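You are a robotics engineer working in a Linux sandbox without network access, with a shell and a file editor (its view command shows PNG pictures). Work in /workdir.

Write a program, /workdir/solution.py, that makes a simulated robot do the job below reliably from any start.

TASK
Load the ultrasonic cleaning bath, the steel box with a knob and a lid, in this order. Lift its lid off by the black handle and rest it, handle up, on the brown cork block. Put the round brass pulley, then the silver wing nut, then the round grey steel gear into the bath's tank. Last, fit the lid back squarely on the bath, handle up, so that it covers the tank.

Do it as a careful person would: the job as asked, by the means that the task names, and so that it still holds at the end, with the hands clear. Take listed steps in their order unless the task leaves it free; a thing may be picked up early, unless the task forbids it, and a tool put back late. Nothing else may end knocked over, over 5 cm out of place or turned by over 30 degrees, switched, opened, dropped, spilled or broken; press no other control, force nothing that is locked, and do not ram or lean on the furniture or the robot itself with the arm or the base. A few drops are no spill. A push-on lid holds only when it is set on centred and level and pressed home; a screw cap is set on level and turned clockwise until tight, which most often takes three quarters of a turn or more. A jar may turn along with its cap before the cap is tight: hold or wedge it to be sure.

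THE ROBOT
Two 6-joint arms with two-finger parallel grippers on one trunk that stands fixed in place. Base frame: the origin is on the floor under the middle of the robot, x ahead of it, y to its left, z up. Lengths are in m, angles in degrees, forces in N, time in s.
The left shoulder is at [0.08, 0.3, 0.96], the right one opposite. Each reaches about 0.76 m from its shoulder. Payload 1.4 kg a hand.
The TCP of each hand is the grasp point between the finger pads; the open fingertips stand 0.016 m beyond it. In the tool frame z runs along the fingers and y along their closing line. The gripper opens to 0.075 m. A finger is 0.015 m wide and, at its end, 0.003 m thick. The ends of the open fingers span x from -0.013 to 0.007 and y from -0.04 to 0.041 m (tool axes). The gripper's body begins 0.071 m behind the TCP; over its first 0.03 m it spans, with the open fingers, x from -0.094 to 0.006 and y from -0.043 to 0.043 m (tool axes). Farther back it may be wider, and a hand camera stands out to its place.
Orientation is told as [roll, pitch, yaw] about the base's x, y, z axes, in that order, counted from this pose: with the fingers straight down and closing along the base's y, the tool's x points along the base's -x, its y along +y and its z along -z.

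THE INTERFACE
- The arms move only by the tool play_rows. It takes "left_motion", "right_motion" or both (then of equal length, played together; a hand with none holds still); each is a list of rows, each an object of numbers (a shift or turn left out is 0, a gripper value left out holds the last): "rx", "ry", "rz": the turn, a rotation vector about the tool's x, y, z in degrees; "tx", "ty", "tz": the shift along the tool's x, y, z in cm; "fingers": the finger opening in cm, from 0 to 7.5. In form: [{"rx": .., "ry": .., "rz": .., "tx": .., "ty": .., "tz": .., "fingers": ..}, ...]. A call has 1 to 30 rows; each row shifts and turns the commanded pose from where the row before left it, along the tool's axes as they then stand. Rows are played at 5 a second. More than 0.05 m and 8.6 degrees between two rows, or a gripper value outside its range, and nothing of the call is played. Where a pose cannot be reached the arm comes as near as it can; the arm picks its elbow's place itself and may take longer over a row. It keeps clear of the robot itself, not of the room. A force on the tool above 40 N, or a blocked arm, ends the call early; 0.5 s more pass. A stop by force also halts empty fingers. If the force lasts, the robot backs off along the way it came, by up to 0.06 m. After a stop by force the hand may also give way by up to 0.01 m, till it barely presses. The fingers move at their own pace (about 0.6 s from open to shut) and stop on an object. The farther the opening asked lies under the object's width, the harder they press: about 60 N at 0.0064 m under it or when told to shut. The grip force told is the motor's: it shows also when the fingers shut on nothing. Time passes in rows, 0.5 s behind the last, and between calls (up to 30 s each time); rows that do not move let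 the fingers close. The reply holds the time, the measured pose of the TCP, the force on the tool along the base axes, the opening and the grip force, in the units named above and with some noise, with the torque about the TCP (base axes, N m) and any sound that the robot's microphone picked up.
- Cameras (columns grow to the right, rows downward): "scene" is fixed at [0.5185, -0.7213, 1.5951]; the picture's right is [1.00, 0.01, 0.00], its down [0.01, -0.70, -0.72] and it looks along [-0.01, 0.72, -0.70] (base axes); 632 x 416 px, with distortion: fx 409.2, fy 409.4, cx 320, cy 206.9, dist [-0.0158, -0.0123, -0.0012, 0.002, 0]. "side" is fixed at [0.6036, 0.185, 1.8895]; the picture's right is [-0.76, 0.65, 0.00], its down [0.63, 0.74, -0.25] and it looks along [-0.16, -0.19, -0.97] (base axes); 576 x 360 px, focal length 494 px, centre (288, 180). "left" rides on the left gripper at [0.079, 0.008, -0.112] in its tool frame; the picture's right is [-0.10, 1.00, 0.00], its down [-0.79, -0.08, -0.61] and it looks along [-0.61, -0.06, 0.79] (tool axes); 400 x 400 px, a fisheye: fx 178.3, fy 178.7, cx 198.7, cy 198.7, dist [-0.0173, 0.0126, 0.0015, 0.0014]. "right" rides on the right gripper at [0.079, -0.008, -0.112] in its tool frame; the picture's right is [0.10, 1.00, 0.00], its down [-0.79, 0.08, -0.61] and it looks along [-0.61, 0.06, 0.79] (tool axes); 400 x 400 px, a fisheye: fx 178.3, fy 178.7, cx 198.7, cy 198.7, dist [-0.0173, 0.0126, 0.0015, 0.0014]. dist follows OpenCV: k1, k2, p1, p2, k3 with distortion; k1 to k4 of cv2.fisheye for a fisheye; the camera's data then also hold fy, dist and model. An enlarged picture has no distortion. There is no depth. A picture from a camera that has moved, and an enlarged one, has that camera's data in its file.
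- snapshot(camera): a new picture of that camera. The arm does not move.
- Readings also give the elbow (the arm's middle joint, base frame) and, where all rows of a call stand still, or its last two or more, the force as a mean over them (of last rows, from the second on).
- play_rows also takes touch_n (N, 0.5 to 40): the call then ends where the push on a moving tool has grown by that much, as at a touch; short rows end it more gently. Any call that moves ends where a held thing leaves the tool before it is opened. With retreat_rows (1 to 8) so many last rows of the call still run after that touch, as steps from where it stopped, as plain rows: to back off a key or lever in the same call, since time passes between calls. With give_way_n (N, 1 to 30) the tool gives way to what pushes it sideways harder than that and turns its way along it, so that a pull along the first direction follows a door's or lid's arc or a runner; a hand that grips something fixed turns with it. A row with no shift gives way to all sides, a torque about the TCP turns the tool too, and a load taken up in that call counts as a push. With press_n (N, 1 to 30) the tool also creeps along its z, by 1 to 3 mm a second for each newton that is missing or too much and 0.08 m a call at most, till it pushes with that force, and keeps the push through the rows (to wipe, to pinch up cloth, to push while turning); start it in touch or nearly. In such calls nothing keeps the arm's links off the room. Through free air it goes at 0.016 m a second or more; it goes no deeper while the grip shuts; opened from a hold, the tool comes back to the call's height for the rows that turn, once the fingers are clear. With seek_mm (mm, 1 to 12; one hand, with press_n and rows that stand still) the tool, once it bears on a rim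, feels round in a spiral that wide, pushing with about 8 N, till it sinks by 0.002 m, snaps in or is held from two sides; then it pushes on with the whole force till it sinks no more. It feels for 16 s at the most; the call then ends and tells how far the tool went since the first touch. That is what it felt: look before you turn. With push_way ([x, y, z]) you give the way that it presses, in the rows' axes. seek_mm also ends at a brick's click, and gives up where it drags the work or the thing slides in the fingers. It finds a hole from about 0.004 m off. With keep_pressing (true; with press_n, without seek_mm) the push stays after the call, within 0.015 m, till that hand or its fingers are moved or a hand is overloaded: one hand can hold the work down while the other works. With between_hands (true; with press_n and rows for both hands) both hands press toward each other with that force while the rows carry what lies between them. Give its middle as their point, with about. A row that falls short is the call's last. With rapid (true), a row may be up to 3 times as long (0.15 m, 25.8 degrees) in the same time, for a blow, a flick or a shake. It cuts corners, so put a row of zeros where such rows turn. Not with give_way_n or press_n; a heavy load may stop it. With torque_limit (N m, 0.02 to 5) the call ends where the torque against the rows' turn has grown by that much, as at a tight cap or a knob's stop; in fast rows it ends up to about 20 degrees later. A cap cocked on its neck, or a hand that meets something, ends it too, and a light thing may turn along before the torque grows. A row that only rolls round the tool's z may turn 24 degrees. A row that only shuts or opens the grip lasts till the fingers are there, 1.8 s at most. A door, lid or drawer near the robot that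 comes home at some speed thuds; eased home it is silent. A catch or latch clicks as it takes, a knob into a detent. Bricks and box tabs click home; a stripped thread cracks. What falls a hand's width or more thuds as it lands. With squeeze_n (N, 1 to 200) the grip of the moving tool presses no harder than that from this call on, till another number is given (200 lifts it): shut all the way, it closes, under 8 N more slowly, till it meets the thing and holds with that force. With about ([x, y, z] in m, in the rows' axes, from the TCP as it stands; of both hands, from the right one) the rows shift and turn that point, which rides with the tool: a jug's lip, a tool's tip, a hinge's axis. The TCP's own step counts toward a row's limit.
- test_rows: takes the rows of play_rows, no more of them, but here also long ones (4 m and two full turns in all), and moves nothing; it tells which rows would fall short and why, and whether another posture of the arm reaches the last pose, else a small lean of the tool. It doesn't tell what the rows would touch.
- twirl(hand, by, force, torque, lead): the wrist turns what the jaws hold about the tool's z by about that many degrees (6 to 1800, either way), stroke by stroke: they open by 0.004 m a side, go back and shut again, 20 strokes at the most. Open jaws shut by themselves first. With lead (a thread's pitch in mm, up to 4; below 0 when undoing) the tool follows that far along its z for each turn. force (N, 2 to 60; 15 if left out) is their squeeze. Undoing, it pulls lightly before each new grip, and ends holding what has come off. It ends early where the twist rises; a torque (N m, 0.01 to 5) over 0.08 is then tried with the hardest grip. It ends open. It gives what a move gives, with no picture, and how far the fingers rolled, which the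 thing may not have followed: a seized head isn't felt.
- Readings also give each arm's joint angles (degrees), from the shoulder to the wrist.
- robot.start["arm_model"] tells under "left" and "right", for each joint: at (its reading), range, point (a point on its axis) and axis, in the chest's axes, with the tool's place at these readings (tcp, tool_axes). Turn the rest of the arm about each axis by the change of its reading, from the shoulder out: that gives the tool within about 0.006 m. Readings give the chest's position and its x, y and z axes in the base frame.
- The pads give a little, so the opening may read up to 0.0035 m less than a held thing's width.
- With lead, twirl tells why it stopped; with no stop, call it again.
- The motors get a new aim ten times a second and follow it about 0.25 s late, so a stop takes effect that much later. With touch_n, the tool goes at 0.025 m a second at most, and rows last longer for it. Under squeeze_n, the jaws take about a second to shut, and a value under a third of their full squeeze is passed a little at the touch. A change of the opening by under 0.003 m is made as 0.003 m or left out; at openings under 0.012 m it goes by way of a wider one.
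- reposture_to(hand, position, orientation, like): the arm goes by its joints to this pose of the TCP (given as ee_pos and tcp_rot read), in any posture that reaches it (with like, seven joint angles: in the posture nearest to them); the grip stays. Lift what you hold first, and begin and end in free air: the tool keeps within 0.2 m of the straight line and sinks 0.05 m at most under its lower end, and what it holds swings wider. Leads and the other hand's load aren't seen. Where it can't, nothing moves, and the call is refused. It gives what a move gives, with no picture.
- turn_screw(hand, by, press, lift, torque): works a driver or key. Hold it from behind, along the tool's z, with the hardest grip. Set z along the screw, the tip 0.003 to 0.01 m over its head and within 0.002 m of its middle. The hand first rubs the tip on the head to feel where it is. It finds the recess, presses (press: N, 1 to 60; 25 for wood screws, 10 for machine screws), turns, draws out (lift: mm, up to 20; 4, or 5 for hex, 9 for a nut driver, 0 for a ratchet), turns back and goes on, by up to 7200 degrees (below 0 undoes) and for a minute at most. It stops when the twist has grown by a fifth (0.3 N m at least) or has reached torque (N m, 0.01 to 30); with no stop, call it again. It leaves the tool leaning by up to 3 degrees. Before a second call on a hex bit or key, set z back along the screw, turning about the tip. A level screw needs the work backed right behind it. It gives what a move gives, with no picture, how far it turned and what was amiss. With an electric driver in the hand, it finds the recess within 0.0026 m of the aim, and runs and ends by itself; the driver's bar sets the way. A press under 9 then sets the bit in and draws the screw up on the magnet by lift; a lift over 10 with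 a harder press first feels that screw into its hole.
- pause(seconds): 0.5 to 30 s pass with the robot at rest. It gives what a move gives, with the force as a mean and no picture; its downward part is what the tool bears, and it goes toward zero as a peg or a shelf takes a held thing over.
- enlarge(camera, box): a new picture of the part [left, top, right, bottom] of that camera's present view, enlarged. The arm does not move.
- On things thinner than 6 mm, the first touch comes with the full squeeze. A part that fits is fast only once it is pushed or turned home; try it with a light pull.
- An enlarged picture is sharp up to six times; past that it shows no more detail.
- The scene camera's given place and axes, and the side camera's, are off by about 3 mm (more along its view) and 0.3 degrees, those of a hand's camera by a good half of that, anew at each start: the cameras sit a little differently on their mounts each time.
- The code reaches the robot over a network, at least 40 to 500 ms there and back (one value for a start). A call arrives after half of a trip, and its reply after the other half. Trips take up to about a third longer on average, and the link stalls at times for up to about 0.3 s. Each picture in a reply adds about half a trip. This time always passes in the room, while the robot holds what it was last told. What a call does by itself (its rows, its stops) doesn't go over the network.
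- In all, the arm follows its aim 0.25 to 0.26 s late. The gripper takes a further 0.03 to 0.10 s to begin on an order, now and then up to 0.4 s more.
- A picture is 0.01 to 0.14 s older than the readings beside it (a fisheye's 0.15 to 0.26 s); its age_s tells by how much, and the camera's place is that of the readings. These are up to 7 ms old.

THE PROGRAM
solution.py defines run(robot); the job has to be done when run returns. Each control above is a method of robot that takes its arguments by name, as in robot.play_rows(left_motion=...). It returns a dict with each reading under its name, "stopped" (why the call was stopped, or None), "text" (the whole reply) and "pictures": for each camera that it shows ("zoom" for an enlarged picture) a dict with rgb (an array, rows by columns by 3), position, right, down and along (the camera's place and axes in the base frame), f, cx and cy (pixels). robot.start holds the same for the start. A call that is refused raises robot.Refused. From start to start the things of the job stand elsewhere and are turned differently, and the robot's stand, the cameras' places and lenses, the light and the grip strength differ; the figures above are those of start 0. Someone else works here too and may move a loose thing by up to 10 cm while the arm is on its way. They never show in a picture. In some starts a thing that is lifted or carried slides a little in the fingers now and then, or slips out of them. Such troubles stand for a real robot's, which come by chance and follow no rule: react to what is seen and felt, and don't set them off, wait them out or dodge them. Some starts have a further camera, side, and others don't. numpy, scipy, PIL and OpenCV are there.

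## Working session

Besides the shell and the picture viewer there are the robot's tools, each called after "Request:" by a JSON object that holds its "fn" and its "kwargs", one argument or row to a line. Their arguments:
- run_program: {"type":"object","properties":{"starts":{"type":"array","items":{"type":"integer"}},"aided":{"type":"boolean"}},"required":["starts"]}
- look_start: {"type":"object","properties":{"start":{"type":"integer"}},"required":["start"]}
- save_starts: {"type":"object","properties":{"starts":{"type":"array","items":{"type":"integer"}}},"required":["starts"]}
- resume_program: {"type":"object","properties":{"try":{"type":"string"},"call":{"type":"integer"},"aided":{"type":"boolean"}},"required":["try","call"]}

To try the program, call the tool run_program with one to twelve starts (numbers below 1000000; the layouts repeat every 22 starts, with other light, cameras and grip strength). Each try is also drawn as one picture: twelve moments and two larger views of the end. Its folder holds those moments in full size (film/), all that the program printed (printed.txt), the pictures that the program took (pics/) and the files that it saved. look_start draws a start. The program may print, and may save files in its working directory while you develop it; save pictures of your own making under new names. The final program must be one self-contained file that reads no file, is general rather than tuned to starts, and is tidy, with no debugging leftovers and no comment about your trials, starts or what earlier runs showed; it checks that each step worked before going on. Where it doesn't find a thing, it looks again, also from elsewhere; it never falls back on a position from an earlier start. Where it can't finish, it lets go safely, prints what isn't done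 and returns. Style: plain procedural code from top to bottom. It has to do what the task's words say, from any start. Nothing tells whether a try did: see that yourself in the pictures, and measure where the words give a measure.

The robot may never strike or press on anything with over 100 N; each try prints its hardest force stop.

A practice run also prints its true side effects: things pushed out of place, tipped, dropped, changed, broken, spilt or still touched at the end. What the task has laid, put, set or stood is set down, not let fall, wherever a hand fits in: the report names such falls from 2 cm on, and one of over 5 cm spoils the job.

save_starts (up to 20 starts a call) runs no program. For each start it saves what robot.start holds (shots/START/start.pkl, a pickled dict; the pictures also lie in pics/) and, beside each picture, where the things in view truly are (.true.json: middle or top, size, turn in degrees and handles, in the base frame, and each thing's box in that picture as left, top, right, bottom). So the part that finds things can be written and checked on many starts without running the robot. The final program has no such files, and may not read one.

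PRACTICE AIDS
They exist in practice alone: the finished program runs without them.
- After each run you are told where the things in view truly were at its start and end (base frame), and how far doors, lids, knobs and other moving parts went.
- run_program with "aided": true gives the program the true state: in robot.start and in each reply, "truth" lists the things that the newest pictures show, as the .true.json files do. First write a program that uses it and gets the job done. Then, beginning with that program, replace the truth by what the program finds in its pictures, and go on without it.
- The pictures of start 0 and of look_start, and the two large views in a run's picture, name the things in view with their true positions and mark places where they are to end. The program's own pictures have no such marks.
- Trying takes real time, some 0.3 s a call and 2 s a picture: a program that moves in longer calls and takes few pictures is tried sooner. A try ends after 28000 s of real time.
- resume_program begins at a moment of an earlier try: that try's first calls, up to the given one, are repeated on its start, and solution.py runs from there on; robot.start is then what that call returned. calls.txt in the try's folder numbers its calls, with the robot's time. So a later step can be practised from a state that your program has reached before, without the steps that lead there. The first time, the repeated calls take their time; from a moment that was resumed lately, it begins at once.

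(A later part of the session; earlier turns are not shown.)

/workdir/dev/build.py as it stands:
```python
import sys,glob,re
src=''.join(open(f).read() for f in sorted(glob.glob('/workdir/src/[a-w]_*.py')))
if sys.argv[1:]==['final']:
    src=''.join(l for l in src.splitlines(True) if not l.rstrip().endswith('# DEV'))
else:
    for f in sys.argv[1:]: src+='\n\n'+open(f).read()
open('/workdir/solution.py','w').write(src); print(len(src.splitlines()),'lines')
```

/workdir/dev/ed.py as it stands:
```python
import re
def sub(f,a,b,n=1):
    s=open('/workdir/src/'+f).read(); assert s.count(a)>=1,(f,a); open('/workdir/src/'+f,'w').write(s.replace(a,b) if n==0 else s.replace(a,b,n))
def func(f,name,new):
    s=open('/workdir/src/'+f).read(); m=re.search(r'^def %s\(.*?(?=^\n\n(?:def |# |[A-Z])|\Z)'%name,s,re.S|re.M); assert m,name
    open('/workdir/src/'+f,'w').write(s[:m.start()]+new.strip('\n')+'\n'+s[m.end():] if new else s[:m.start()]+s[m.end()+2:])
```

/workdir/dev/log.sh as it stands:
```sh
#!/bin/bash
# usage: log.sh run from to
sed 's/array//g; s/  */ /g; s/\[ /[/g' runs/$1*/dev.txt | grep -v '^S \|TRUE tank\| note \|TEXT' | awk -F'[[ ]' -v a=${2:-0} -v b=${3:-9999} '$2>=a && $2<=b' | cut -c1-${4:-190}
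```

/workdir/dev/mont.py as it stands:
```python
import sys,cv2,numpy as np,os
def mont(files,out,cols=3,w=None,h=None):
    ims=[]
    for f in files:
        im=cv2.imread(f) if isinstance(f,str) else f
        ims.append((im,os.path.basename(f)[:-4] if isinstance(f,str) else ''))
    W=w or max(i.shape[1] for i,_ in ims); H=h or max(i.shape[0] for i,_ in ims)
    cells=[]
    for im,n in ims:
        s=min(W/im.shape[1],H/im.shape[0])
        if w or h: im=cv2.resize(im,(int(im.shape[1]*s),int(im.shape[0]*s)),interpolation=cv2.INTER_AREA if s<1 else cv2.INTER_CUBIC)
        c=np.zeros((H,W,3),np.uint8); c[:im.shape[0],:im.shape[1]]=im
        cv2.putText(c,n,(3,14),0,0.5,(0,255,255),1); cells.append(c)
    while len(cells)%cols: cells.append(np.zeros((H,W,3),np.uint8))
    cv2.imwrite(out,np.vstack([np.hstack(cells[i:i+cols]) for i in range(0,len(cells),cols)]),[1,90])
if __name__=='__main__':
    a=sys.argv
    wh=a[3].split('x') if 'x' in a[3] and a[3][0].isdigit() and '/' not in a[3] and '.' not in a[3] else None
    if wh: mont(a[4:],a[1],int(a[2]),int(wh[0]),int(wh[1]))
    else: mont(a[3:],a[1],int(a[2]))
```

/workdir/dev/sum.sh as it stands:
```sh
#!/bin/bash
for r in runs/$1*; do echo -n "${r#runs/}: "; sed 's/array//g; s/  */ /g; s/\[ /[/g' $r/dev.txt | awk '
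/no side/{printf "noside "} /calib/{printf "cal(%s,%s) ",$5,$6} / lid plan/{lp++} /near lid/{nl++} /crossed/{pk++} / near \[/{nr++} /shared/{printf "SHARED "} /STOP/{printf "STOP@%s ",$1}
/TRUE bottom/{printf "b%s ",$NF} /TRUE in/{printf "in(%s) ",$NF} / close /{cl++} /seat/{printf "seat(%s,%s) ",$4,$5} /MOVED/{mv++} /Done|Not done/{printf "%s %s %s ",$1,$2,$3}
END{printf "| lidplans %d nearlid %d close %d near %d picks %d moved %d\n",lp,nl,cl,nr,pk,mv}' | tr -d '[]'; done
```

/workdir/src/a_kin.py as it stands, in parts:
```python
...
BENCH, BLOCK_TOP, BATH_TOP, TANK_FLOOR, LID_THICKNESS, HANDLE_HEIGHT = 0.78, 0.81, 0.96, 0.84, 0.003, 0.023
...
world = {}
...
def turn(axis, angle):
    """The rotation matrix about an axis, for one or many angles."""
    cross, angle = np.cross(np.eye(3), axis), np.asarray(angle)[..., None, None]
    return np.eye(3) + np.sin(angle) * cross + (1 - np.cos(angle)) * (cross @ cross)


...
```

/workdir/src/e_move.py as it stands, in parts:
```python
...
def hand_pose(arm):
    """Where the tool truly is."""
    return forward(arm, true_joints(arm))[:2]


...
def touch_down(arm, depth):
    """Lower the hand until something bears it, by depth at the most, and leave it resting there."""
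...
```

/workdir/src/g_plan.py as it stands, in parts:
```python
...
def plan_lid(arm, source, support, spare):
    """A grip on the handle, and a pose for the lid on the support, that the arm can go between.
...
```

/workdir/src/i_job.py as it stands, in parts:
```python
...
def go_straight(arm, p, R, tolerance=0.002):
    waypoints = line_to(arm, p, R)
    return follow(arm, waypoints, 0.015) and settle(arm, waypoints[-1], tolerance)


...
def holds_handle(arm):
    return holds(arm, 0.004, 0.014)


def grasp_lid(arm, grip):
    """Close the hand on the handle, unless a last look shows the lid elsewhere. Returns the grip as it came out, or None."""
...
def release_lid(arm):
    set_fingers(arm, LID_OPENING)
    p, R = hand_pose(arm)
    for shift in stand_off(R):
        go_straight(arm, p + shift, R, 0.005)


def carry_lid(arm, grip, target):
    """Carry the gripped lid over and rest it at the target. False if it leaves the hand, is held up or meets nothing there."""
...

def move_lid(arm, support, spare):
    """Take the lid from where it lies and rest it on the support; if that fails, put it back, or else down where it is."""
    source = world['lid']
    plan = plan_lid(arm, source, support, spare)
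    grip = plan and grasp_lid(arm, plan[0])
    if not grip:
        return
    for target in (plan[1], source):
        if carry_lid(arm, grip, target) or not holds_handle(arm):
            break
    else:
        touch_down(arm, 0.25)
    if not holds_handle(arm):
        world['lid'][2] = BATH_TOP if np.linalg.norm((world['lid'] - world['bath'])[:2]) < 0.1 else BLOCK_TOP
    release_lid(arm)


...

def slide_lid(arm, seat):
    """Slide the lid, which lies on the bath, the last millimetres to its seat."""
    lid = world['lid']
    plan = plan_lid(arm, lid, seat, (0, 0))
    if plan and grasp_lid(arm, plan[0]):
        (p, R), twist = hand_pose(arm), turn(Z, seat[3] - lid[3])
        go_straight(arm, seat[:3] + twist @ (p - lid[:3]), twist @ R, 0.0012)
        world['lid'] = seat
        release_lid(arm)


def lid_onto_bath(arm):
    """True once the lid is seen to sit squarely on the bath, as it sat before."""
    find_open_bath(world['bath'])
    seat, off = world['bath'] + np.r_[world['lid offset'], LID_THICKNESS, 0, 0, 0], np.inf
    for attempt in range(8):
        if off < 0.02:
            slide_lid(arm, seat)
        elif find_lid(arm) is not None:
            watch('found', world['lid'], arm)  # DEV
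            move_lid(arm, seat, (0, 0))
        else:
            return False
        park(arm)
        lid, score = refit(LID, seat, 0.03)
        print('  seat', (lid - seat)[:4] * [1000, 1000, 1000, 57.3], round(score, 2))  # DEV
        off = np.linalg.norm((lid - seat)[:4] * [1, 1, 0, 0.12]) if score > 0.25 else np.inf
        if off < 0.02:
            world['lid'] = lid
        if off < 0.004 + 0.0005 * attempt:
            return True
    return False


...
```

Request:
{"fn": "run_program", "kwargs": {
  "starts": [227,29,73,95],
  "aided": true
}}

```text
start 227: the program ran to its end; ended at 720 s after 337 calls; force stops 0; side effects: none; picture: runs/028_start227/film.png
truly, at the start (base frame, m): bath lid middle [0.39, 0.21, 0.976], turned -90.0 degrees; sanding block middle [0.372, 0.49, 0.795], turned 132.0 degrees; brass pulley middle [0.483, -0.201, 0.79], turned -40.0 degrees; wing nut middle [0.319, 0.05, 0.79], turned 159.0 degrees; steel gear middle [0.479, -0.082, 0.789], turned 79.0 degrees; ultrasonic bath middle [0.402, 0.21, 0.87], turned -90.0 degrees; job card middle [0.555, -0.285, 0.781], turned -96.0 degrees; measuring jug middle [0.571, -0.462, 0.845], turned -140.0 degrees; ink pad middle [0.675, -0.335, 0.788], turned -90.0 degrees; digital scale tare button middle [0.559, -0.08, 0.799], slid to -0.0 (shut 0.0, open 0.002); inspection stamp middle [0.67, -0.24, 0.811], turned -67.0 degrees; soap cup middle [0.705, -0.428, 0.815], turned -102.0 degrees; ultrasonic bath timer knob middle [0.306, 0.176, 0.812], turned to 0.0 degrees (shut 0.0, open 270.0); bath plug middle [0.502, 0.056, 0.8], turned -85.0 degrees; digital scale middle [0.645, -0.025, 0.789], turned -90.0 degrees; large screwdriver middle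 [0.394, 0.793, 0.792], turned -112.0 degrees
truly, at the end (base frame, m): bath lid middle [0.394, 0.213, 0.976], turned -90.0 degrees; sanding block middle [0.373, 0.49, 0.795], turned 132.0 degrees; brass pulley middle [0.424, 0.3, 0.85], turned -7.0 degrees; wing nut middle [0.45, 0.292, 0.846], turned -86.0 degrees; steel gear middle [0.399, 0.289, 0.858], turned 111.0 degrees; ultrasonic bath middle [0.402, 0.21, 0.87], turned -90.0 degrees; large screwdriver middle [0.394, 0.793, 0.792], turned -112.0 degrees; ultrasonic bath timer knob middle [0.306, 0.176, 0.812], turned to 0.0 degrees (shut 0.0, open 270.0); t-handle key middle [0.445, 0.735, 0.784], turned -35.0 degrees; measuring jug middle [0.571, -0.462, 0.845], turned -140.0 degrees
truly, parts that move: digital scale tare button slides from 0 (shut) to 2 (open) mm: -0 at the start, -0 to -0 on the way, -0 at the end; ultrasonic bath timer knob turns from 0 (shut) to 270 (open) degrees: 0 at the start, 0 to 0 on the way, 0 at the end; drill lever turns from 0 (shut) to 72 (open) degrees: -0 at the start, -0 to -0 on the way, -0 at the end; drill switch turns from 0 (shut) to 24 (open) degrees: 0 at the start, 0 to 0 on the way, 0 at the end; drill quill slides from 0 (shut) to 36 (open) mm: -0 at the start, -0 to -0 on the way, -0 at the end; drill chuck turns from 0 (shut) to 360 (open) degrees: 0 at the start, 0 to 0 on the way, 0 at the end; ultrasonic bath power button slides from 0 (shut) to 2 (open) mm: -0 at the start, -0 to -0 on the way, -0 at the end; table clamp screw turns from 0 (shut) to 360 (open) degrees: 0 at the start, 0 to 0 on the way, 0 at the end
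Done.

start 29: the program ran to its end; ended at 542 s after 245 calls; force stops 0; side effects: none; picture: runs/028_start29/film.png
truly, at the start (base frame, m): bath lid middle [0.39, 0.21, 0.976], turned -90.0 degrees; sanding block middle [0.372, 0.49, 0.795], turned 132.0 degrees; brass pulley middle [0.483, -0.201, 0.79], turned -40.0 degrees; wing nut middle [0.319, 0.05, 0.79], turned 159.0 degrees; steel gear middle [0.479, -0.082, 0.789], turned 79.0 degrees; ultrasonic bath middle [0.402, 0.21, 0.87], turned -90.0 degrees; job card middle [0.555, -0.285, 0.781], turned -96.0 degrees; measuring jug middle [0.571, -0.462, 0.845], turned -140.0 degrees; ink pad middle [0.675, -0.335, 0.788], turned -90.0 degrees; digital scale tare button middle [0.559, -0.08, 0.799], slid to -0.0 (shut 0.0, open 0.002); inspection stamp middle [0.67, -0.24, 0.811], turned -67.0 degrees; soap cup middle [0.705, -0.428, 0.815], turned -102.0 degrees; ultrasonic bath timer knob middle [0.306, 0.176, 0.812], turned to 0.0 degrees (shut 0.0, open 270.0); bath plug middle [0.502, 0.056, 0.8], turned -85.0 degrees; digital scale middle [0.645, -0.025, 0.789], turned -90.0 degrees; large screwdriver middle [0.394, 0.793, 0.792], turned -112.0 degrees
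truly, at the end (base frame, m): bath lid middle [0.393, 0.209, 0.976], turned -90.0 degrees; sanding block middle [0.372, 0.49, 0.795], turned 132.0 degrees; brass pulley middle [0.431, 0.3, 0.85], turned -24.0 degrees; wing nut middle [0.411, 0.277, 0.845], turned 133.0 degrees; steel gear middle [0.373, 0.214, 0.849], turned 126.0 degrees; ultrasonic bath middle [0.402, 0.21, 0.87], turned -90.0 degrees; large screwdriver middle [0.394, 0.793, 0.792], turned -112.0 degrees; ultrasonic bath timer knob middle [0.306, 0.176, 0.812], turned to 0.0 degrees (shut 0.0, open 270.0); t-handle key middle [0.445, 0.735, 0.784], turned -35.0 degrees; measuring jug middle [0.571, -0.462, 0.845], turned -140.0 degrees
truly, parts that move: digital scale tare button slides from 0 (shut) to 2 (open) mm: -0 at the start, -0 to -0 on the way, -0 at the end; ultrasonic bath timer knob turns from 0 (shut) to 270 (open) degrees: 0 at the start, 0 to 0 on the way, 0 at the end; drill lever turns from 0 (shut) to 72 (open) degrees: -0 at the start, -0 to -0 on the way, -0 at the end; ultrasonic bath power button slides from 0 (shut) to 2 (open) mm: -0 at the start, -0 to -0 on the way, -0 at the end; drill switch turns from 0 (shut) to 24 (open) degrees: 0 at the start, 0 to 0 on the way, 0 at the end; drill quill slides from 0 (shut) to 36 (open) mm: -0 at the start, -0 to -0 on the way, -0 at the end; drill chuck turns from 0 (shut) to 360 (open) degrees: 0 at the start, 0 to 0 on the way, 0 at the end; table clamp screw turns from 0 (shut) to 360 (open) degrees: 0 at the start, 0 to 0 on the way, 0 at the end
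Done.

start 73: the program ran to its end; ended at 506 s after 247 calls; force stops 0; side effects: none; picture: runs/028_start73/film.png
truly, at the start (base frame, m): bath lid middle [0.39, 0.21, 0.976], turned -90.0 degrees; sanding block middle [0.372, 0.49, 0.795], turned 132.0 degrees; brass pulley middle [0.483, -0.201, 0.79], turned -40.0 degrees; wing nut middle [0.319, 0.05, 0.79], turned 159.0 degrees; steel gear middle [0.479, -0.082, 0.789], turned 79.0 degrees; ultrasonic bath middle [0.402, 0.21, 0.87], turned -90.0 degrees; job card middle [0.555, -0.285, 0.781], turned -96.0 degrees; measuring jug middle [0.571, -0.462, 0.845], turned -140.0 degrees; ink pad middle [0.675, -0.335, 0.788], turned -90.0 degrees; digital scale tare button middle [0.559, -0.08, 0.799], slid to -0.0 (shut 0.0, open 0.002); inspection stamp middle [0.67, -0.24, 0.811], turned -67.0 degrees; soap cup middle [0.705, -0.428, 0.815], turned -102.0 degrees; ultrasonic bath timer knob middle [0.306, 0.176, 0.812], turned to 0.0 degrees (shut 0.0, open 270.0); bath plug middle [0.502, 0.056, 0.8], turned -85.0 degrees; digital scale middle [0.645, -0.025, 0.789], turned -90.0 degrees; large screwdriver middle [0.394, 0.793, 0.792], turned -112.0 degrees
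truly, at the end (base frame, m): bath lid middle [0.392, 0.21, 0.976], turned -90.0 degrees; sanding block middle [0.373, 0.49, 0.795], turned 132.0 degrees; brass pulley middle [0.425, 0.3, 0.85], turned 80.0 degrees; wing nut middle [0.376, 0.204, 0.851], turned 162.0 degrees; steel gear middle [0.435, 0.264, 0.849], turned 31.0 degrees; ultrasonic bath middle [0.402, 0.21, 0.87], turned -90.0 degrees; large screwdriver middle [0.394, 0.793, 0.792], turned -112.0 degrees; ultrasonic bath timer knob middle [0.306, 0.176, 0.812], turned to 0.0 degrees (shut 0.0, open 270.0); t-handle key middle [0.445, 0.735, 0.784], turned -35.0 degrees; measuring jug middle [0.571, -0.462, 0.845], turned -140.0 degrees
truly, parts that move: digital scale tare button slides from 0 (shut) to 2 (open) mm: -0 at the start, -0 to -0 on the way, -0 at the end; ultrasonic bath timer knob turns from 0 (shut) to 270 (open) degrees: 0 at the start, 0 to 0 on the way, 0 at the end; drill lever turns from 0 (shut) to 72 (open) degrees: -0 at the start, -0 to -0 on the way, -0 at the end; drill switch turns from 0 (shut) to 24 (open) degrees: 0 at the start, 0 to 0 on the way, 0 at the end; ultrasonic bath power button slides from 0 (shut) to 2 (open) mm: -0 at the start, -0 to -0 on the way, -0 at the end; drill quill slides from 0 (shut) to 36 (open) mm: -0 at the start, -0 to -0 on the way, -0 at the end; drill chuck turns from 0 (shut) to 360 (open) degrees: 0 at the start, 0 to 0 on the way, 0 at the end; table clamp screw turns from 0 (shut) to 360 (open) degrees: 0 at the start, 0 to 0 on the way, 0 at the end
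Done.

start 95: the program ran to its end; ended at 614 s after 298 calls; force stops 0; side effects: none; picture: runs/028_start95/film.png
truly, at the start (base frame, m): bath lid middle [0.39, 0.21, 0.976], turned -90.0 degrees; sanding block middle [0.372, 0.49, 0.795], turned 132.0 degrees; brass pulley middle [0.483, -0.201, 0.79], turned -40.0 degrees; wing nut middle [0.319, 0.05, 0.79], turned 159.0 degrees; steel gear middle [0.479, -0.082, 0.789], turned 79.0 degrees; ultrasonic bath middle [0.402, 0.21, 0.87], turned -90.0 degrees; job card middle [0.555, -0.285, 0.781], turned -96.0 degrees; measuring jug middle [0.571, -0.462, 0.845], turned -140.0 degrees; ink pad middle [0.675, -0.335, 0.788], turned -90.0 degrees; digital scale tare button middle [0.559, -0.08, 0.799], slid to -0.0 (shut 0.0, open 0.002); inspection stamp middle [0.67, -0.24, 0.811], turned -67.0 degrees; soap cup middle [0.705, -0.428, 0.815], turned -102.0 degrees; ultrasonic bath timer knob middle [0.306, 0.176, 0.812], turned to 0.0 degrees (shut 0.0, open 270.0); bath plug middle [0.502, 0.056, 0.8], turned -85.0 degrees; digital scale middle [0.645, -0.025, 0.789], turned -90.0 degrees; large screwdriver middle [0.394, 0.793, 0.792], turned -112.0 degrees
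truly, at the end (base frame, m): bath lid middle [0.394, 0.21, 0.976], turned -89.0 degrees; sanding block middle [0.374, 0.492, 0.795], turned 133.0 degrees; brass pulley middle [0.427, 0.3, 0.85], turned -3.0 degrees; wing nut middle [0.408, 0.304, 0.85], turned -107.0 degrees; steel gear middle [0.402, 0.288, 0.858], turned 24.0 degrees; ultrasonic bath middle [0.402, 0.21, 0.87], turned -90.0 degrees; large screwdriver middle [0.394, 0.793, 0.792], turned -112.0 degrees; ultrasonic bath timer knob middle [0.306, 0.176, 0.812], turned to 0.0 degrees (shut 0.0, open 270.0); t-handle key middle [0.445, 0.735, 0.784], turned -35.0 degrees; measuring jug middle [0.571, -0.462, 0.845], turned -140.0 degrees
truly, parts that move: digital scale tare button slides from 0 (shut) to 2 (open) mm: -0 at the start, -0 to -0 on the way, -0 at the end; ultrasonic bath timer knob turns from 0 (shut) to 270 (open) degrees: 0 at the start, 0 to 0 on the way, 0 at the end; drill lever turns from 0 (shut) to 72 (open) degrees: -0 at the start, -0 to -0 on the way, -0 at the end; drill switch turns from 0 (shut) to 24 (open) degrees: 0 at the start, 0 to 0 on the way, 0 at the end; drill quill slides from 0 (shut) to 36 (open) mm: -0 at the start, -0 to -0 on the way, -0 at the end; drill chuck turns from 0 (shut) to 360 (open) degrees: 0 at the start, 0 to 0 on the way, 0 at the end; table clamp screw turns from 0 (shut) to 360 (open) degrees: 0 at the start, 0 to 0 on the way, 0 at the end; ultrasonic bath power button slides from 0 (shut) to 2 (open) mm: -0 at the start, -0 to -0 on the way, -0 at the end
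STOP stopped in row 9 (left hand): the held thing left the tool; the commanded pose is now the measured one [-32.1   6.1 103.5  46.5  74.9 -44. ] 0.0
Done.
```

```bash
cd /workdir && bash dev/sum.sh 028; bash dev/log.sh 028_start227 105 330 150 | grep -v "down \|route\|touch\|rim \|crept" | head -70
```

```text
028_start227: noside cal(698,0.33) cal(1074,0.52) b0.86 in(0.85) b0.873 in(0.862) b0.874 in(0.858) seat(6.,-4.1) seat(0.9,-0.5) seat(1.3,-0.8) seat(1.3,-1.3) seat(0.9,0.) 337 720 Done. | lidplans 7 nearlid 7 close 4 near 8 picks 3 moved 1
028_start29: cal(626,0.33) cal(799,0.48) b0.866 in(0.85) b0.871 in(0.845) b0.861 in(0.849) seat(-0.4,-0.1) 245 541 Done. | lidplans 2 nearlid 2 close 3 near 6 picks 3 moved 2
028_start73: cal(460,0.36) cal(1075,0.42) b0.86 in(0.85) b0.852 in(0.851) b0.873 in(0.849) seat(-0.2,0.7) 247 506 Done. | lidplans 2 nearlid 2 close 3 near 6 picks 3 moved 2
028_start95: noside cal(347,0.37) cal(1003,0.49) b0.859 in(0.85) b0.864 in(0.851) b0.874 in(0.858) STOP@246 seat(8.3,-7.1) seat(5.1,1.9) seat(1.1,0.3) 298 614 Done. | lidplans 4 nearlid 4 close 3 near 6 picks 3 moved 1
[105 233] TRUE lifted [-2.4 8.1 -1.1] yaw -41 tilt 0 z 0.836
[105 233] tank plan right [8.9 4.4 2. -1.1] [168.4 -10.2 54.3] [-79.6 18.1 16.1] [34. 21. 10. 10. 9. 9.] 9.1 0.194
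[110 246] in place [-0.3 1.6 0. 0.4] 0.24
[118 266] TRUE bottom [-4.4 8.4 -0.4] yaw -11 tilt 47 z 0.86
[132 295] newcomer 926.0 1883
[132 295] TRUE in [-9.3 3. 2. ] yaw -8 tilt 0 z 0.85
[132 295] wing nut
[132 295] pick plan left -96.2 [-167.7 17.2 48.7]
[132 295] pick plan right -363.8 [-34.8 -17.2 48.7]
[136 300] pick plan left -96.2 [-167.7 17.2 48.7]
[136 300] pick plan right -363.8 [-34.8 -17.2 48.7]
[143 320] close wing nut [(([318.7, 41.2, 788. , 166. ]), ([29., 13.]), 164, -0.03, 0.63, 0.8)]
[143 320] pick plan right 8.4 [146.7 4.4 -21.4]
[146 328] MOVED wing nut [0.319, 0.05, 0.79] [0.341, -0.041, 0.79] 159.0 156.0
[147 332] near []
[147 332] TRUE near [22.3 -82.2 2. ] yaw -10 tilt 0 z 0.79
[147 332] pick plan left 5.2 [-179.8 17.2 12.1]
[147 332] pick plan right 9.3 [176.1 17.2 -22.2]
[151 340] close wing nut [(([344.2, -52.6, 788. , 156. ]), ([39., 13.]), 185, -0.03, 0.59, 0.4)]
[151 340] pick plan right 33.1 [180. 0. 8.6]
[154 345] near [(([4.2, 0.4]), 213)]
[154 345] TRUE near [-3.2 11.6 2. ] yaw 0 tilt 0 z 0.79
[154 345] crossed [2.1 0.9 2.7]
[160 356] grip 0.0116 51.7 [0.3 0.1 6.1] [-3.6 -0. 9.1]
[163 360] TRUE lifted [-5.5 10.3 -3.9] yaw -24 tilt 0 z 0.835
[163 360] tank plan right [4.8 4.8 1.9 -0.5] [162.3 -9.4 56.6] [-78.1 24.9 25.9] [52. 26. 14. 12. 12. 12.] 11.799999999999999 0.189
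[168 374] in place [-0.1 1.1 0. 0.3] 0.27
[179 398] TRUE bottom [-4.1 5.3 -3.6] yaw 84 tilt 50 z 0.873
[194 428] newcomer 465.0 468
[194 428] TRUE in [-12.9 -0.9 14. ] yaw 38 tilt 23 z 0.862
[194 428] steel gear
[194 428] pick plan left 26.3 [-132.1 0. 31.2]
[194 428] pick plan right 19.4 [-28.4 -0. 8.6]
[198 433] pick plan left 26.3 [-130.3 -0. 31.2]
[198 433] pick plan right 20.3 [-90.5 0. 8.6]
[201 439] close steel gear [(([482.4, -91.9, 788. , 79.4]), ([39., 39.]), 1055, 0.07, 0.79, 0.1)]
[201 439] pick plan right 17.5 [-20.7 0. 8.6]
[204 447] near [(([-1.3, 3.8]), 1104)]
[204 447] TRUE near [-3.4 9.9 1. ] yaw -0 tilt 0 z 0.789
[204 447] crossed [-1.7 2.2 2.1]
[214 464] grip 0.0367 52.2 [2.2 2. 3.7] [-1. 0. 8.7]
[217 469] TRUE lifted [-2.7 8.2 -3.7] yaw 79 tilt 1 z 0.834
[217 469] tank plan right [4.6 1.7 3. -1.2] [175.6 -4.3 57.3] [-80.7 4.6 22.6] [44. 20. 10. 10. 10. 9.] 9.4 0.176
[222 483] in place [0. -0.6 0. 0.1] 0.26
[231 504] TRUE bottom [-1.7 8.3 -1.3] yaw -61 tilt 49 z 0.874
[244 531] newcomer 616.0 2178
[244 531] TRUE in [-5.5 -1.2 10. ] yaw -70 tilt 36 z 0.858
[244 531] lid back
[248 543] lid [378.1 490.3 813. -22.2] 0.58 [-0.5 0. -2.7 0. -0.1 -1.3] 0.59
[248 543] TRUE found [0.9 1.7 -0. ] yaw 0 tilt 0 z 0.826
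[248 543] lid plan left 14.4 [8.7 31.2 -21.7] [0. -0.]
[251 554] near lid [-3.4 0.4 0. -0.5] 0.41 0.41 [-4.9 0.9] 0.49
[254 560] grip 0.0071 [-0.7 0.6 -0.3]
[256 566] carry 0.0071 1.6
[257 566] TRUE carry [-0.1 -0.3 -1. ] yaw 0 tilt 1 z 1.007
[259 574] carry 0.0071 1.8
[260 574] TRUE carry [3.2 5.1 0. ] yaw 0 tilt 0 z 1.008
[262 578] carry 0.0071 1.2
[263 578] TRUE carry [0.2 3.1 -1. ] yaw 0 tilt 1 z 0.987
[273 600] seat [6. -4.1 0. -2.6] 0.31
[273 600] lid plan left 14.9 [-9. -26.3 -14.1] [0. 0.]
[277 608] near lid [-3.9 1.1 0. 2.4] 0.32 0.31 [-4.1 0.3] 0.36
[282 617] grip 0.0071 [0.7 0.7 0.8]
[289 630] seat [0.9 -0.5 0. -2.3] 0.3
[289 630] lid plan left 15.0 [-8.9 -25.5 30.5] [-0. 0.]
[293 638] near lid [-3.2 -1.6 0. 1.9] 0.3 0.3 [-3.3 -1.5] 0.36
[301 652] grip 0.0075 [0.4 0. -0.3]
[307 663] seat [1.3 -0.8 0. -2.6] 0.29
[307 663] lid plan left 14.9 [-9. -27.5 91.6] [-0. 0.]
[310 669] near lid [-2.8 -1.2 0. 2. ] 0.31 0.3 [-3.3 -0.8] 0.36
```

```bash
cd /workdir && for s in 29 73 95; do echo == $s; bash dev/log.sh 028_start$s 0 999 150 | sed -n '/\] wing nut/,/lifted/p' | grep -v "down \|route\|rim \|crept"; done; bash dev/log.sh 028_start227 310 400 150 | grep -v "route\|touch" | tail -8; bash dev/log.sh 028_start95 236 400 150 | grep -v "route" | tail -32
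```

```text
== 29
[123 283] wing nut
[134 301] close wing nut [(([318.8, 50.4, 788. , 172.7]), ([32., 14.]), 180, 0.09, 0.61, 0.5)]
[134 301] pick plan right 4.2 [150.5 4.6 -28.6]
[137 305] near [(([-3.4, -0.9]), 205)]
[137 305] TRUE near [0.2 -0.4 2. ] yaw -14 tilt 0 z 0.79
[137 305] crossed [-3.1 -0.9 0.5]
[141 313] touch True 0.02 [-0.6 -0.7 -4.9] [0.7, -1.9, 6.0]
[143 315] MOVED wing nut [0.319, 0.05, 0.79] [0.319, 0.048, 0.79] 159.0 143.0
[143 316] grip 0.0115 51.9 [0. -0.8 2.2] [-5.5 0. 12.2]
[145 319] TRUE lifted [4.2 -0.6 -0.7] yaw -37 tilt 3 z 0.832
== 73
[123 263] wing nut
[123 263] pick plan left 6.6 [147. 5.1 -17.4]
[123 263] pick plan right 6.7 [146.6 5. -17.3]
[126 265] pick plan left 6.6 [146.9 5.1 -17.5]
[126 265] pick plan right 6.7 [146.6 5.1 -17.3]
[130 273] close wing nut [(([316. , 53.8, 788. , 172.6]), ([28., 14.]), 187, 0.0, 0.69, 0.9)]
[130 273] pick plan right 1.2 [171.7 17.2 -27.4]
[134 284] near [(([1.3, -2.1]), 139)]
[134 284] TRUE near [3. -3.8 2. ] yaw -14 tilt 0 z 0.79
[134 284] crossed [1. -2.2 1.2]
[138 291] touch True 0.015 [-0.5 1.3 -0.9] [0.0, -2.3, 5.0]
[140 293] MOVED wing nut [0.319, 0.05, 0.79] [0.322, 0.055, 0.791] 159.0 163.0
[140 294] grip 0.002 52.2 [-1.3 1.6 7. ] [-9. -0. 14.3]
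[143 298] TRUE lifted [2.1 2.8 -8.9] yaw -17 tilt 19 z 0.828
== 95
[119 265] wing nut
[119 265] pick plan left 5.3 [146.6 6.1 -17.6]
[119 265] pick plan right 5.2 [146.8 3.9 -19.8]
[125 273] pick plan left 5.3 [146.6 5.5 -18.1]
[125 273] pick plan right 5.3 [146.7 4. -19.8]
[129 280] close wing nut [(([325.2, 48.4, 788. , 177.9]), ([28., 13.]), 168, 0.02, 0.68, 0.9)]
[129 280] pick plan right 5.2 [146.8 6.3 -28.1]
[133 285] near [(([-4. , -0.2]), 194)]
[133 285] TRUE near [-6.2 1.6 2. ] yaw -19 tilt 0 z 0.79
[133 285] crossed [-3.6 -0.3 0.2]
[138 294] touch True 0.02 [1.7 1.1 -4.8] [-3.8, -2.1, 5.4]
[140 297] grip 0.0118 51.9 [2.1 -0.1 3.9] [-4.7 -0. 13.1]
[143 301] TRUE lifted [-1.2 0.8 -2.6] yaw -36 tilt 7 z 0.837
[314 677] grip 0.0075 [0.2 0.3 0.6]
[320 688] seat [1.3 -1.3 0. -2.6] 0.29
[320 688] lid plan left 14.9 [-9. -26.3 69.1] [-0. 0.]
[324 696] near lid [-2.8 -1.1 0. 2.1] 0.3 0.3 [-3.4 -0.4] 0.35
[330 707] grip 0.0071 [-0.4 0.7 0.5]
[337 720] seat [0.9 0. 0. -2.5] 0.28
[337 720] Done.
[337 720] cpu 70 drift [([-0.6, -0.3, 0.2, -0.3, 0.3, -0.8]), ([-0.3, -0.3, -0.3, 0.4, 0. , -0.4])]
[245 512] grip 0.0073 [-1.1 0. -0.7]
[246 512] MOVED sanding block [0.373, 0.49, 0.795] [0.374, 0.492, 0.795] 132.0 133.0
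[246 514] STOP stopped in row 9 (left hand): the held thing left the tool; the commanded pose is now the measured one [-32.1 6.1 103.5 46.5 74.9 -44. 
[247 515] carry 0.0 54.2
[248 515] TRUE carry [-0.3 2.5 -182. ] yaw -3 tilt 0 z 0.826
[253 524] seat [8.3 -7.1 0. -0.1] 0.18
[255 528] lid [379.7 494.3 813. -16.4] 0.57 [-1.8 0.4 1.9 0.1 0.6 -1.8] 0.6
[255 528] TRUE found [-0.7 0.7 -0. ] yaw -1 tilt 0 z 0.826
[255 528] lid plan left 14.5 [8.4 32.9 -41. ] [0. -0.]
[258 539] near lid [-0. 2.2 0. -0.1] 0.43 0.42 [-7.4 4.3] 0.51
[261 545] grip 0.0075 [0.8 0.7 -0.6]
[264 552] carry 0.007 0.7
[265 552] TRUE carry [-2.7 -0.3 -6. ] yaw 0 tilt 0 z 1.002
[267 560] carry 0.007 1.9
[268 560] TRUE carry [4. 2.5 -6. ] yaw 1 tilt 1 z 1.002
[269 562] carry 0.007 2.6
[270 562] TRUE carry [5. 1.5 -5. ] yaw -0 tilt 2 z 0.983
[273 568] touch True 0.02 [0.4 0.3 -2. ] [-0.5, 0.6, 10.4]
[280 583] seat [5.1 1.9 0. -3. ] 0.27
[280 583] lid plan left 14.8 [-9.2 -24.3 79.7] [0. 0.]
[284 590] near lid [-1.5 -4.7 0. 3.2] 0.32 0.33 [-0.9 -3.1] 0.41
[290 601] grip 0.0073 [-0.6 -0.3 0.5]
[298 614] seat [1.1 0.3 0. -0.9] 0.36
[298 614] Done.
[298 614] cpu 61 drift [([0.6, 0.2, 0. , -0.6, 0.6, 0.4]), ([0. , 0.2, 0. , -0.5, 0. , -0.2])]
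```

```bash
cd /workdir && python3 - <<'E'
exec(open('dev/ed.py').read())
func('i_job.py','move_lid','''def move_lid(arm, support, spare):
    """Take the lid from where it lies and rest it on the support. Failing that, put it back or down, and return False."""
    source = world['lid']
    plan = plan_lid(arm, source, support, spare)
    grip = plan and grasp_lid(arm, plan[0])
    if not grip:
        return False
    placed = carry_lid(arm, grip, plan[1])
    if not placed and holds_handle(arm):
        if not carry_lid(arm, grip, source) and holds_handle(arm):
            touch_down(arm, 0.25)
    if not holds_handle(arm):
        world['lid'][2] = BATH_TOP if np.linalg.norm((world['lid'] - world['bath'])[:2]) < 0.1 else BLOCK_TOP
    release_lid(arm)
    return placed
''')
func('i_job.py','slide_lid','''def slide_lid(arm, seat):
    """Slide the lid, which lies on the bath, the last millimetres to its seat. False if the hand doesn't get hold of it."""
    lid = world['lid']
    plan = plan_lid(arm, lid, seat, (0, 0))
    if not (plan and grasp_lid(arm, plan[0])):
        return False
    (p, R), twist = hand_pose(arm), turn(Z, seat[3] - lid[3])
    go_straight(arm, seat[:3] + twist @ (p - lid[:3]), twist @ R, 0.0012)
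    world['lid'] = seat
    release_lid(arm)
    return True
''')
sub('i_job.py',"""            slide_lid(arm, seat)
        elif""","""            placed = slide_lid(arm, seat)
        elif""")
sub('i_job.py',"""            move_lid(arm, seat, (0, 0))
        else:""","""            placed = move_lid(arm, seat, (0, 0))
        else:""")
sub('i_job.py',"if score > 0.25 else np.inf","if placed and score > 0.25 else np.inf")
E
sed -n '/^def lid_onto_bath/,/^# ---/p' src/i_job.py
```

```text
def lid_onto_bath(arm):
    """True once the lid is seen to sit squarely on the bath, as it sat before."""
    find_open_bath(world['bath'])
    seat, off = world['bath'] + np.r_[world['lid offset'], LID_THICKNESS, 0, 0, 0], np.inf
    for attempt in range(8):
        if off < 0.02:
            placed = slide_lid(arm, seat)
        elif find_lid(arm) is not None:
            watch('found', world['lid'], arm)  # DEV
            placed = move_lid(arm, seat, (0, 0))
        else:
            return False
        park(arm)
        lid, score = refit(LID, seat, 0.03)
        print('  seat', (lid - seat)[:4] * [1000, 1000, 1000, 57.3], round(score, 2))  # DEV
        off = np.linalg.norm((lid - seat)[:4] * [1, 1, 0, 0.12]) if placed and score > 0.25 else np.inf
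        if off < 0.02:
            world['lid'] = lid
        if off < 0.004 + 0.0005 * attempt:
            return True
    return False


# ---------------------------------------------------------------- handling the parts
```

```bash
cd /workdir && python3 - <<'E'
exec(open('dev/ed.py').read())
func('i_job.py','slide_lid','''def slide_lid(arm, seat):
    """Slide the lid, which lies on the bath, the last millimetres to its seat."""
    lid = world['lid']
    plan = plan_lid(arm, lid, seat, (0, 0))
    if plan and grasp_lid(arm, plan[0]):
        (p, R), twist = hand_pose(arm), turn(Z, seat[3] - lid[3])
        go_straight(arm, seat[:3] + twist @ (p - lid[:3]), twist @ R, 0.0012)
        world['lid'] = seat
        release_lid(arm)
''')
sub('i_job.py',"placed = slide_lid(arm, seat)","slide_lid(arm, seat)")
sub('i_job.py',"""LID_THICKNESS, 0, 0, 0], np.inf
    for attempt""","""LID_THICKNESS, 0, 0, 0], np.inf
    placed = False
    for attempt""")
E
sed -n '/^def move_lid/,/^# ---/p' src/i_job.py | grep -v "# DEV"; python3 dev/build.py final; python3 dev/lint.py; cp solution.py dev/final_v3.py; python3 dev/tanks.py 024 2>&1 | tail -3; cat dev/tanks.py dev/lids.py
```

```text
def move_lid(arm, support, spare):
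    """Take the lid from where it lies and rest it on the support. Failing that, put it back or down, and return False."""
    source = world['lid']
    plan = plan_lid(arm, source, support, spare)
    grip = plan and grasp_lid(arm, plan[0])
    if not grip:
        return False
    placed = carry_lid(arm, grip, plan[1])
    if not placed and holds_handle(arm):
        if not carry_lid(arm, grip, source) and holds_handle(arm):
            touch_down(arm, 0.25)
    if not holds_handle(arm):
        world['lid'][2] = BATH_TOP if np.linalg.norm((world['lid'] - world['bath'])[:2]) < 0.1 else BLOCK_TOP
    release_lid(arm)
    return placed


def lid_onto_block(arm):
    """True once the lid is seen to lie level at the block's height and the bath is seen open."""
    closed = world['lid']
    for _ in range(6):
        block = find_block(arm)
        if block is not None:
            move_lid(arm, block + [0, 0, LID_THICKNESS, 0, 0, 0], (0.04, 0.015))
        elif world['lid'][2] < BLOCK_TOP + 0.08:
            move_lid(arm, closed, (0, 0))
        else:
            return False
        lid = find_lid(arm)
        if lid is None:
            return False
        if abs(lid[2] - BLOCK_TOP) < 0.01 and not lid[4:].any():
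            is_open = find_open_bath(closed - [0, 0, LID_THICKNESS, 0, 0, 0])
            world['lid offset'] = np.clip(0.75 * (closed - world['bath'])[:2], -0.01, 0.01)
            return is_open
    return False


def slide_lid(arm, seat):
    """Slide the lid, which lies on the bath, the last millimetres to its seat."""
    lid = world['lid']
    plan = plan_lid(arm, lid, seat, (0, 0))
    if plan and grasp_lid(arm, plan[0]):
        (p, R), twist = hand_pose(arm), turn(Z, seat[3] - lid[3])
        go_straight(arm, seat[:3] + twist @ (p - lid[:3]), twist @ R, 0.0012)
        world['lid'] = seat
        release_lid(arm)


def lid_onto_bath(arm):
    """True once the lid is seen to sit squarely on the bath, as it sat before."""
    find_open_bath(world['bath'])
    seat, off = world['bath'] + np.r_[world['lid offset'], LID_THICKNESS, 0, 0, 0], np.inf
    placed = False
    for attempt in range(8):
        if off < 0.02:
            slide_lid(arm, seat)
        elif find_lid(arm) is not None:
            placed = move_lid(arm, seat, (0, 0))
        else:
            return False
        park(arm)
        lid, score = refit(LID, seat, 0.03)
        off = np.linalg.norm((lid - seat)[:4] * [1, 1, 0, 0.12]) if placed and score > 0.25 else np.inf
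        if off < 0.02:
            world['lid'] = lid
        if off < 0.004 + 0.0005 * attempt:
            return True
    return False


# ---------------------------------------------------------------- handling the parts
1379 lines
unused top {'run'}
longest 134 0
no doc ['flip', 'read_joints', 'true_joints', 'opening', 'set_fingers', 'park', 'snapshot', 'pick_opening', 'tank_floor', 'go_straight', 'holds_handle', 'release_lid', 'carry_part', 'run']
import sys,glob,json,cv2,numpy as np
sys.path.insert(0,'/workdir/dev')
from mont import mont
ims=[]
for run in sorted(glob.glob(f'/workdir/runs/{sys.argv[1]}_*')):
    fixed=[np.array(json.load(open(f))['position']) for f in glob.glob(run+'/pics/000_s*.json')]
    z=[f for f in sorted(glob.glob(run+'/pics/*_zoom.json')) if min(np.linalg.norm(json.load(open(f))['position']-p) for p in fixed)>0.05]
    im=cv2.imread(z[-1].replace('.json','.png'))
    im=(255*(im/255.)**0.75).astype(np.uint8)
    s=min(420/im.shape[1],320/im.shape[0]); im=cv2.resize(im,None,fx=s,fy=s,interpolation=cv2.INTER_AREA)
    cv2.putText(im,run.split('_')[-1],(4,18),0,0.6,(0,0,255),2); ims.append(im)
mont(ims,'/workdir/dev/o.jpg',4,420,320)
import sys,glob,json,cv2,numpy as np
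sys.path.insert(0,'/workdir/dev')
from mont import mont
ims=[]
for run in sorted(glob.glob(f'/workdir/runs/{sys.argv[1]}_*')):
    fixed=[np.array(json.load(open(f))['position']) for f in glob.glob(run+'/pics/000_s*.json')]
    z=[f for f in sorted(glob.glob(run+'/pics/*_zoom.json')) if min(np.linalg.norm(json.load(open(f))['position']-p) for p in fixed)>0.05]
    f=[f for f in sorted(glob.glob(run+'/pics/*_left.png')) if f>z[-1]][1]
    im=cv2.imread(f); im=(255*(im/255.)**0.75).astype(np.uint8)
    f0=[f for f in sorted(glob.glob(run+'/pics/*_left.png')) if f>z[-1]][0]
    im=cv2.imread(f0); im=(255*(im/255.)**0.75).astype(np.uint8)
    cv2.putText(im,run.split('_')[-1],(4,18),0,0.6,(0,0,255),2); ims.append(im)
mont(ims,'/workdir/dev/o.jpg',4,360,360)
```

View /workdir/dev/o.jpg

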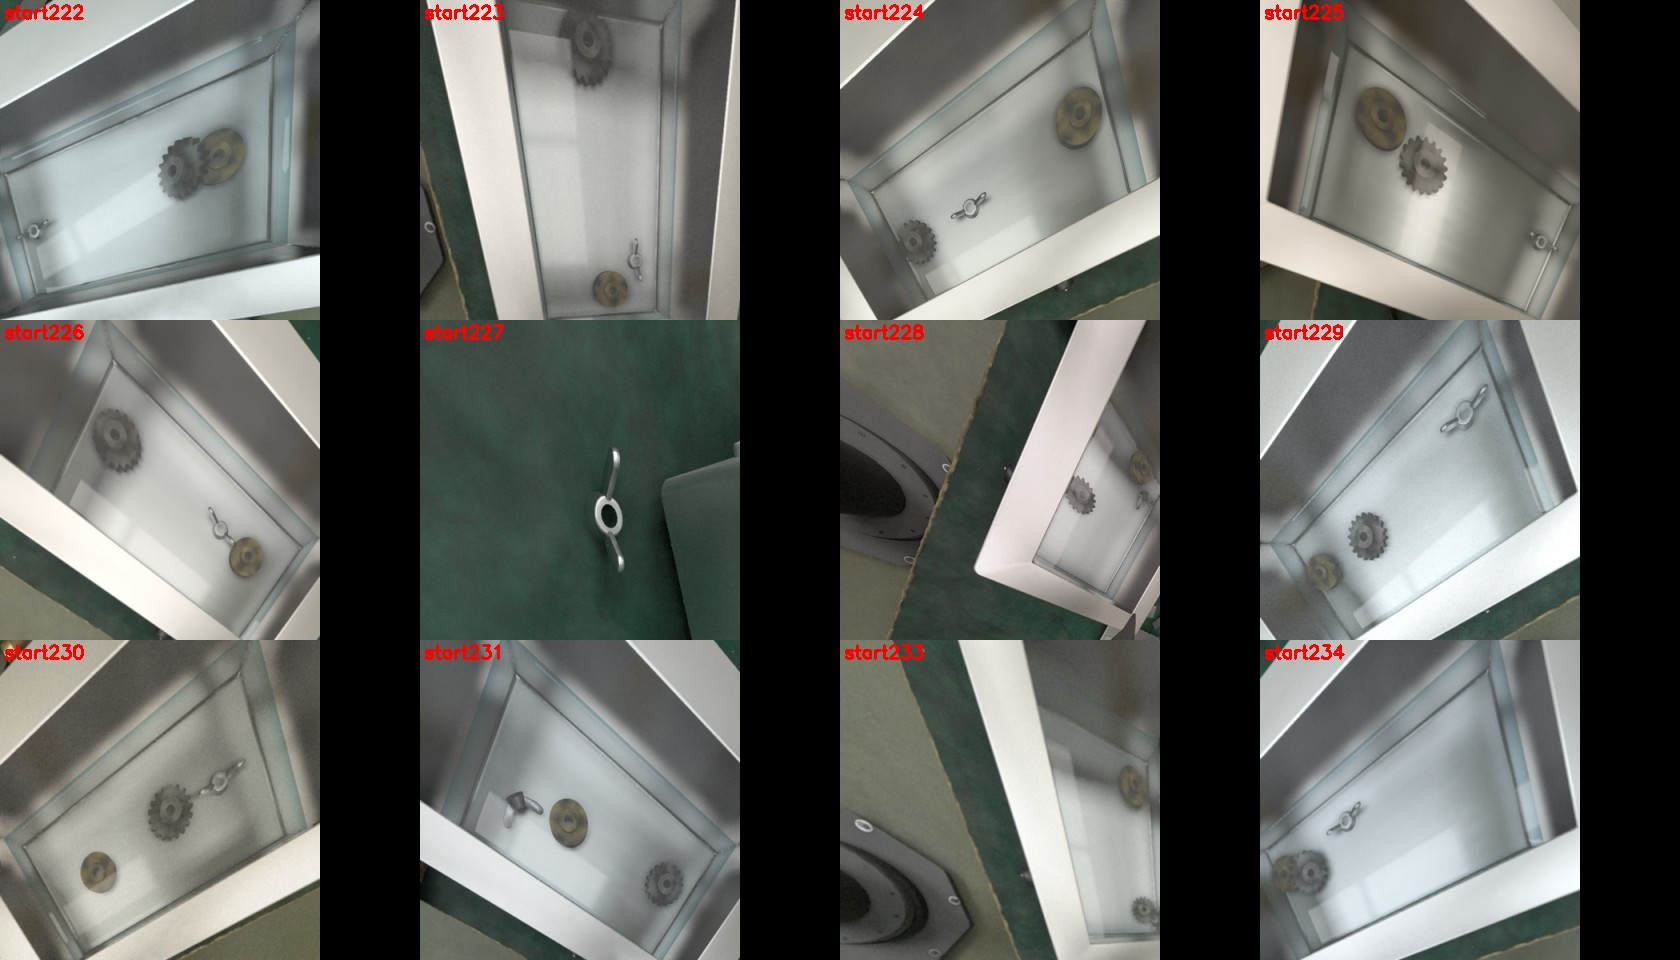

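```bash
cd /workdir && python3 - <<'E'
import glob,json,cv2,numpy as np,sys
sys.path.insert(0,'dev')
from mont import mont
run='runs/024_start233'
z=sorted(glob.glob(run+'/pics/*_zoom.png'))
mont([cv2.imread(f) for f in z[-4:]],'dev/o.jpg',4,330,330)
E
cmp solution.py dev/final_v3.py && echo same
```

```text
same
```

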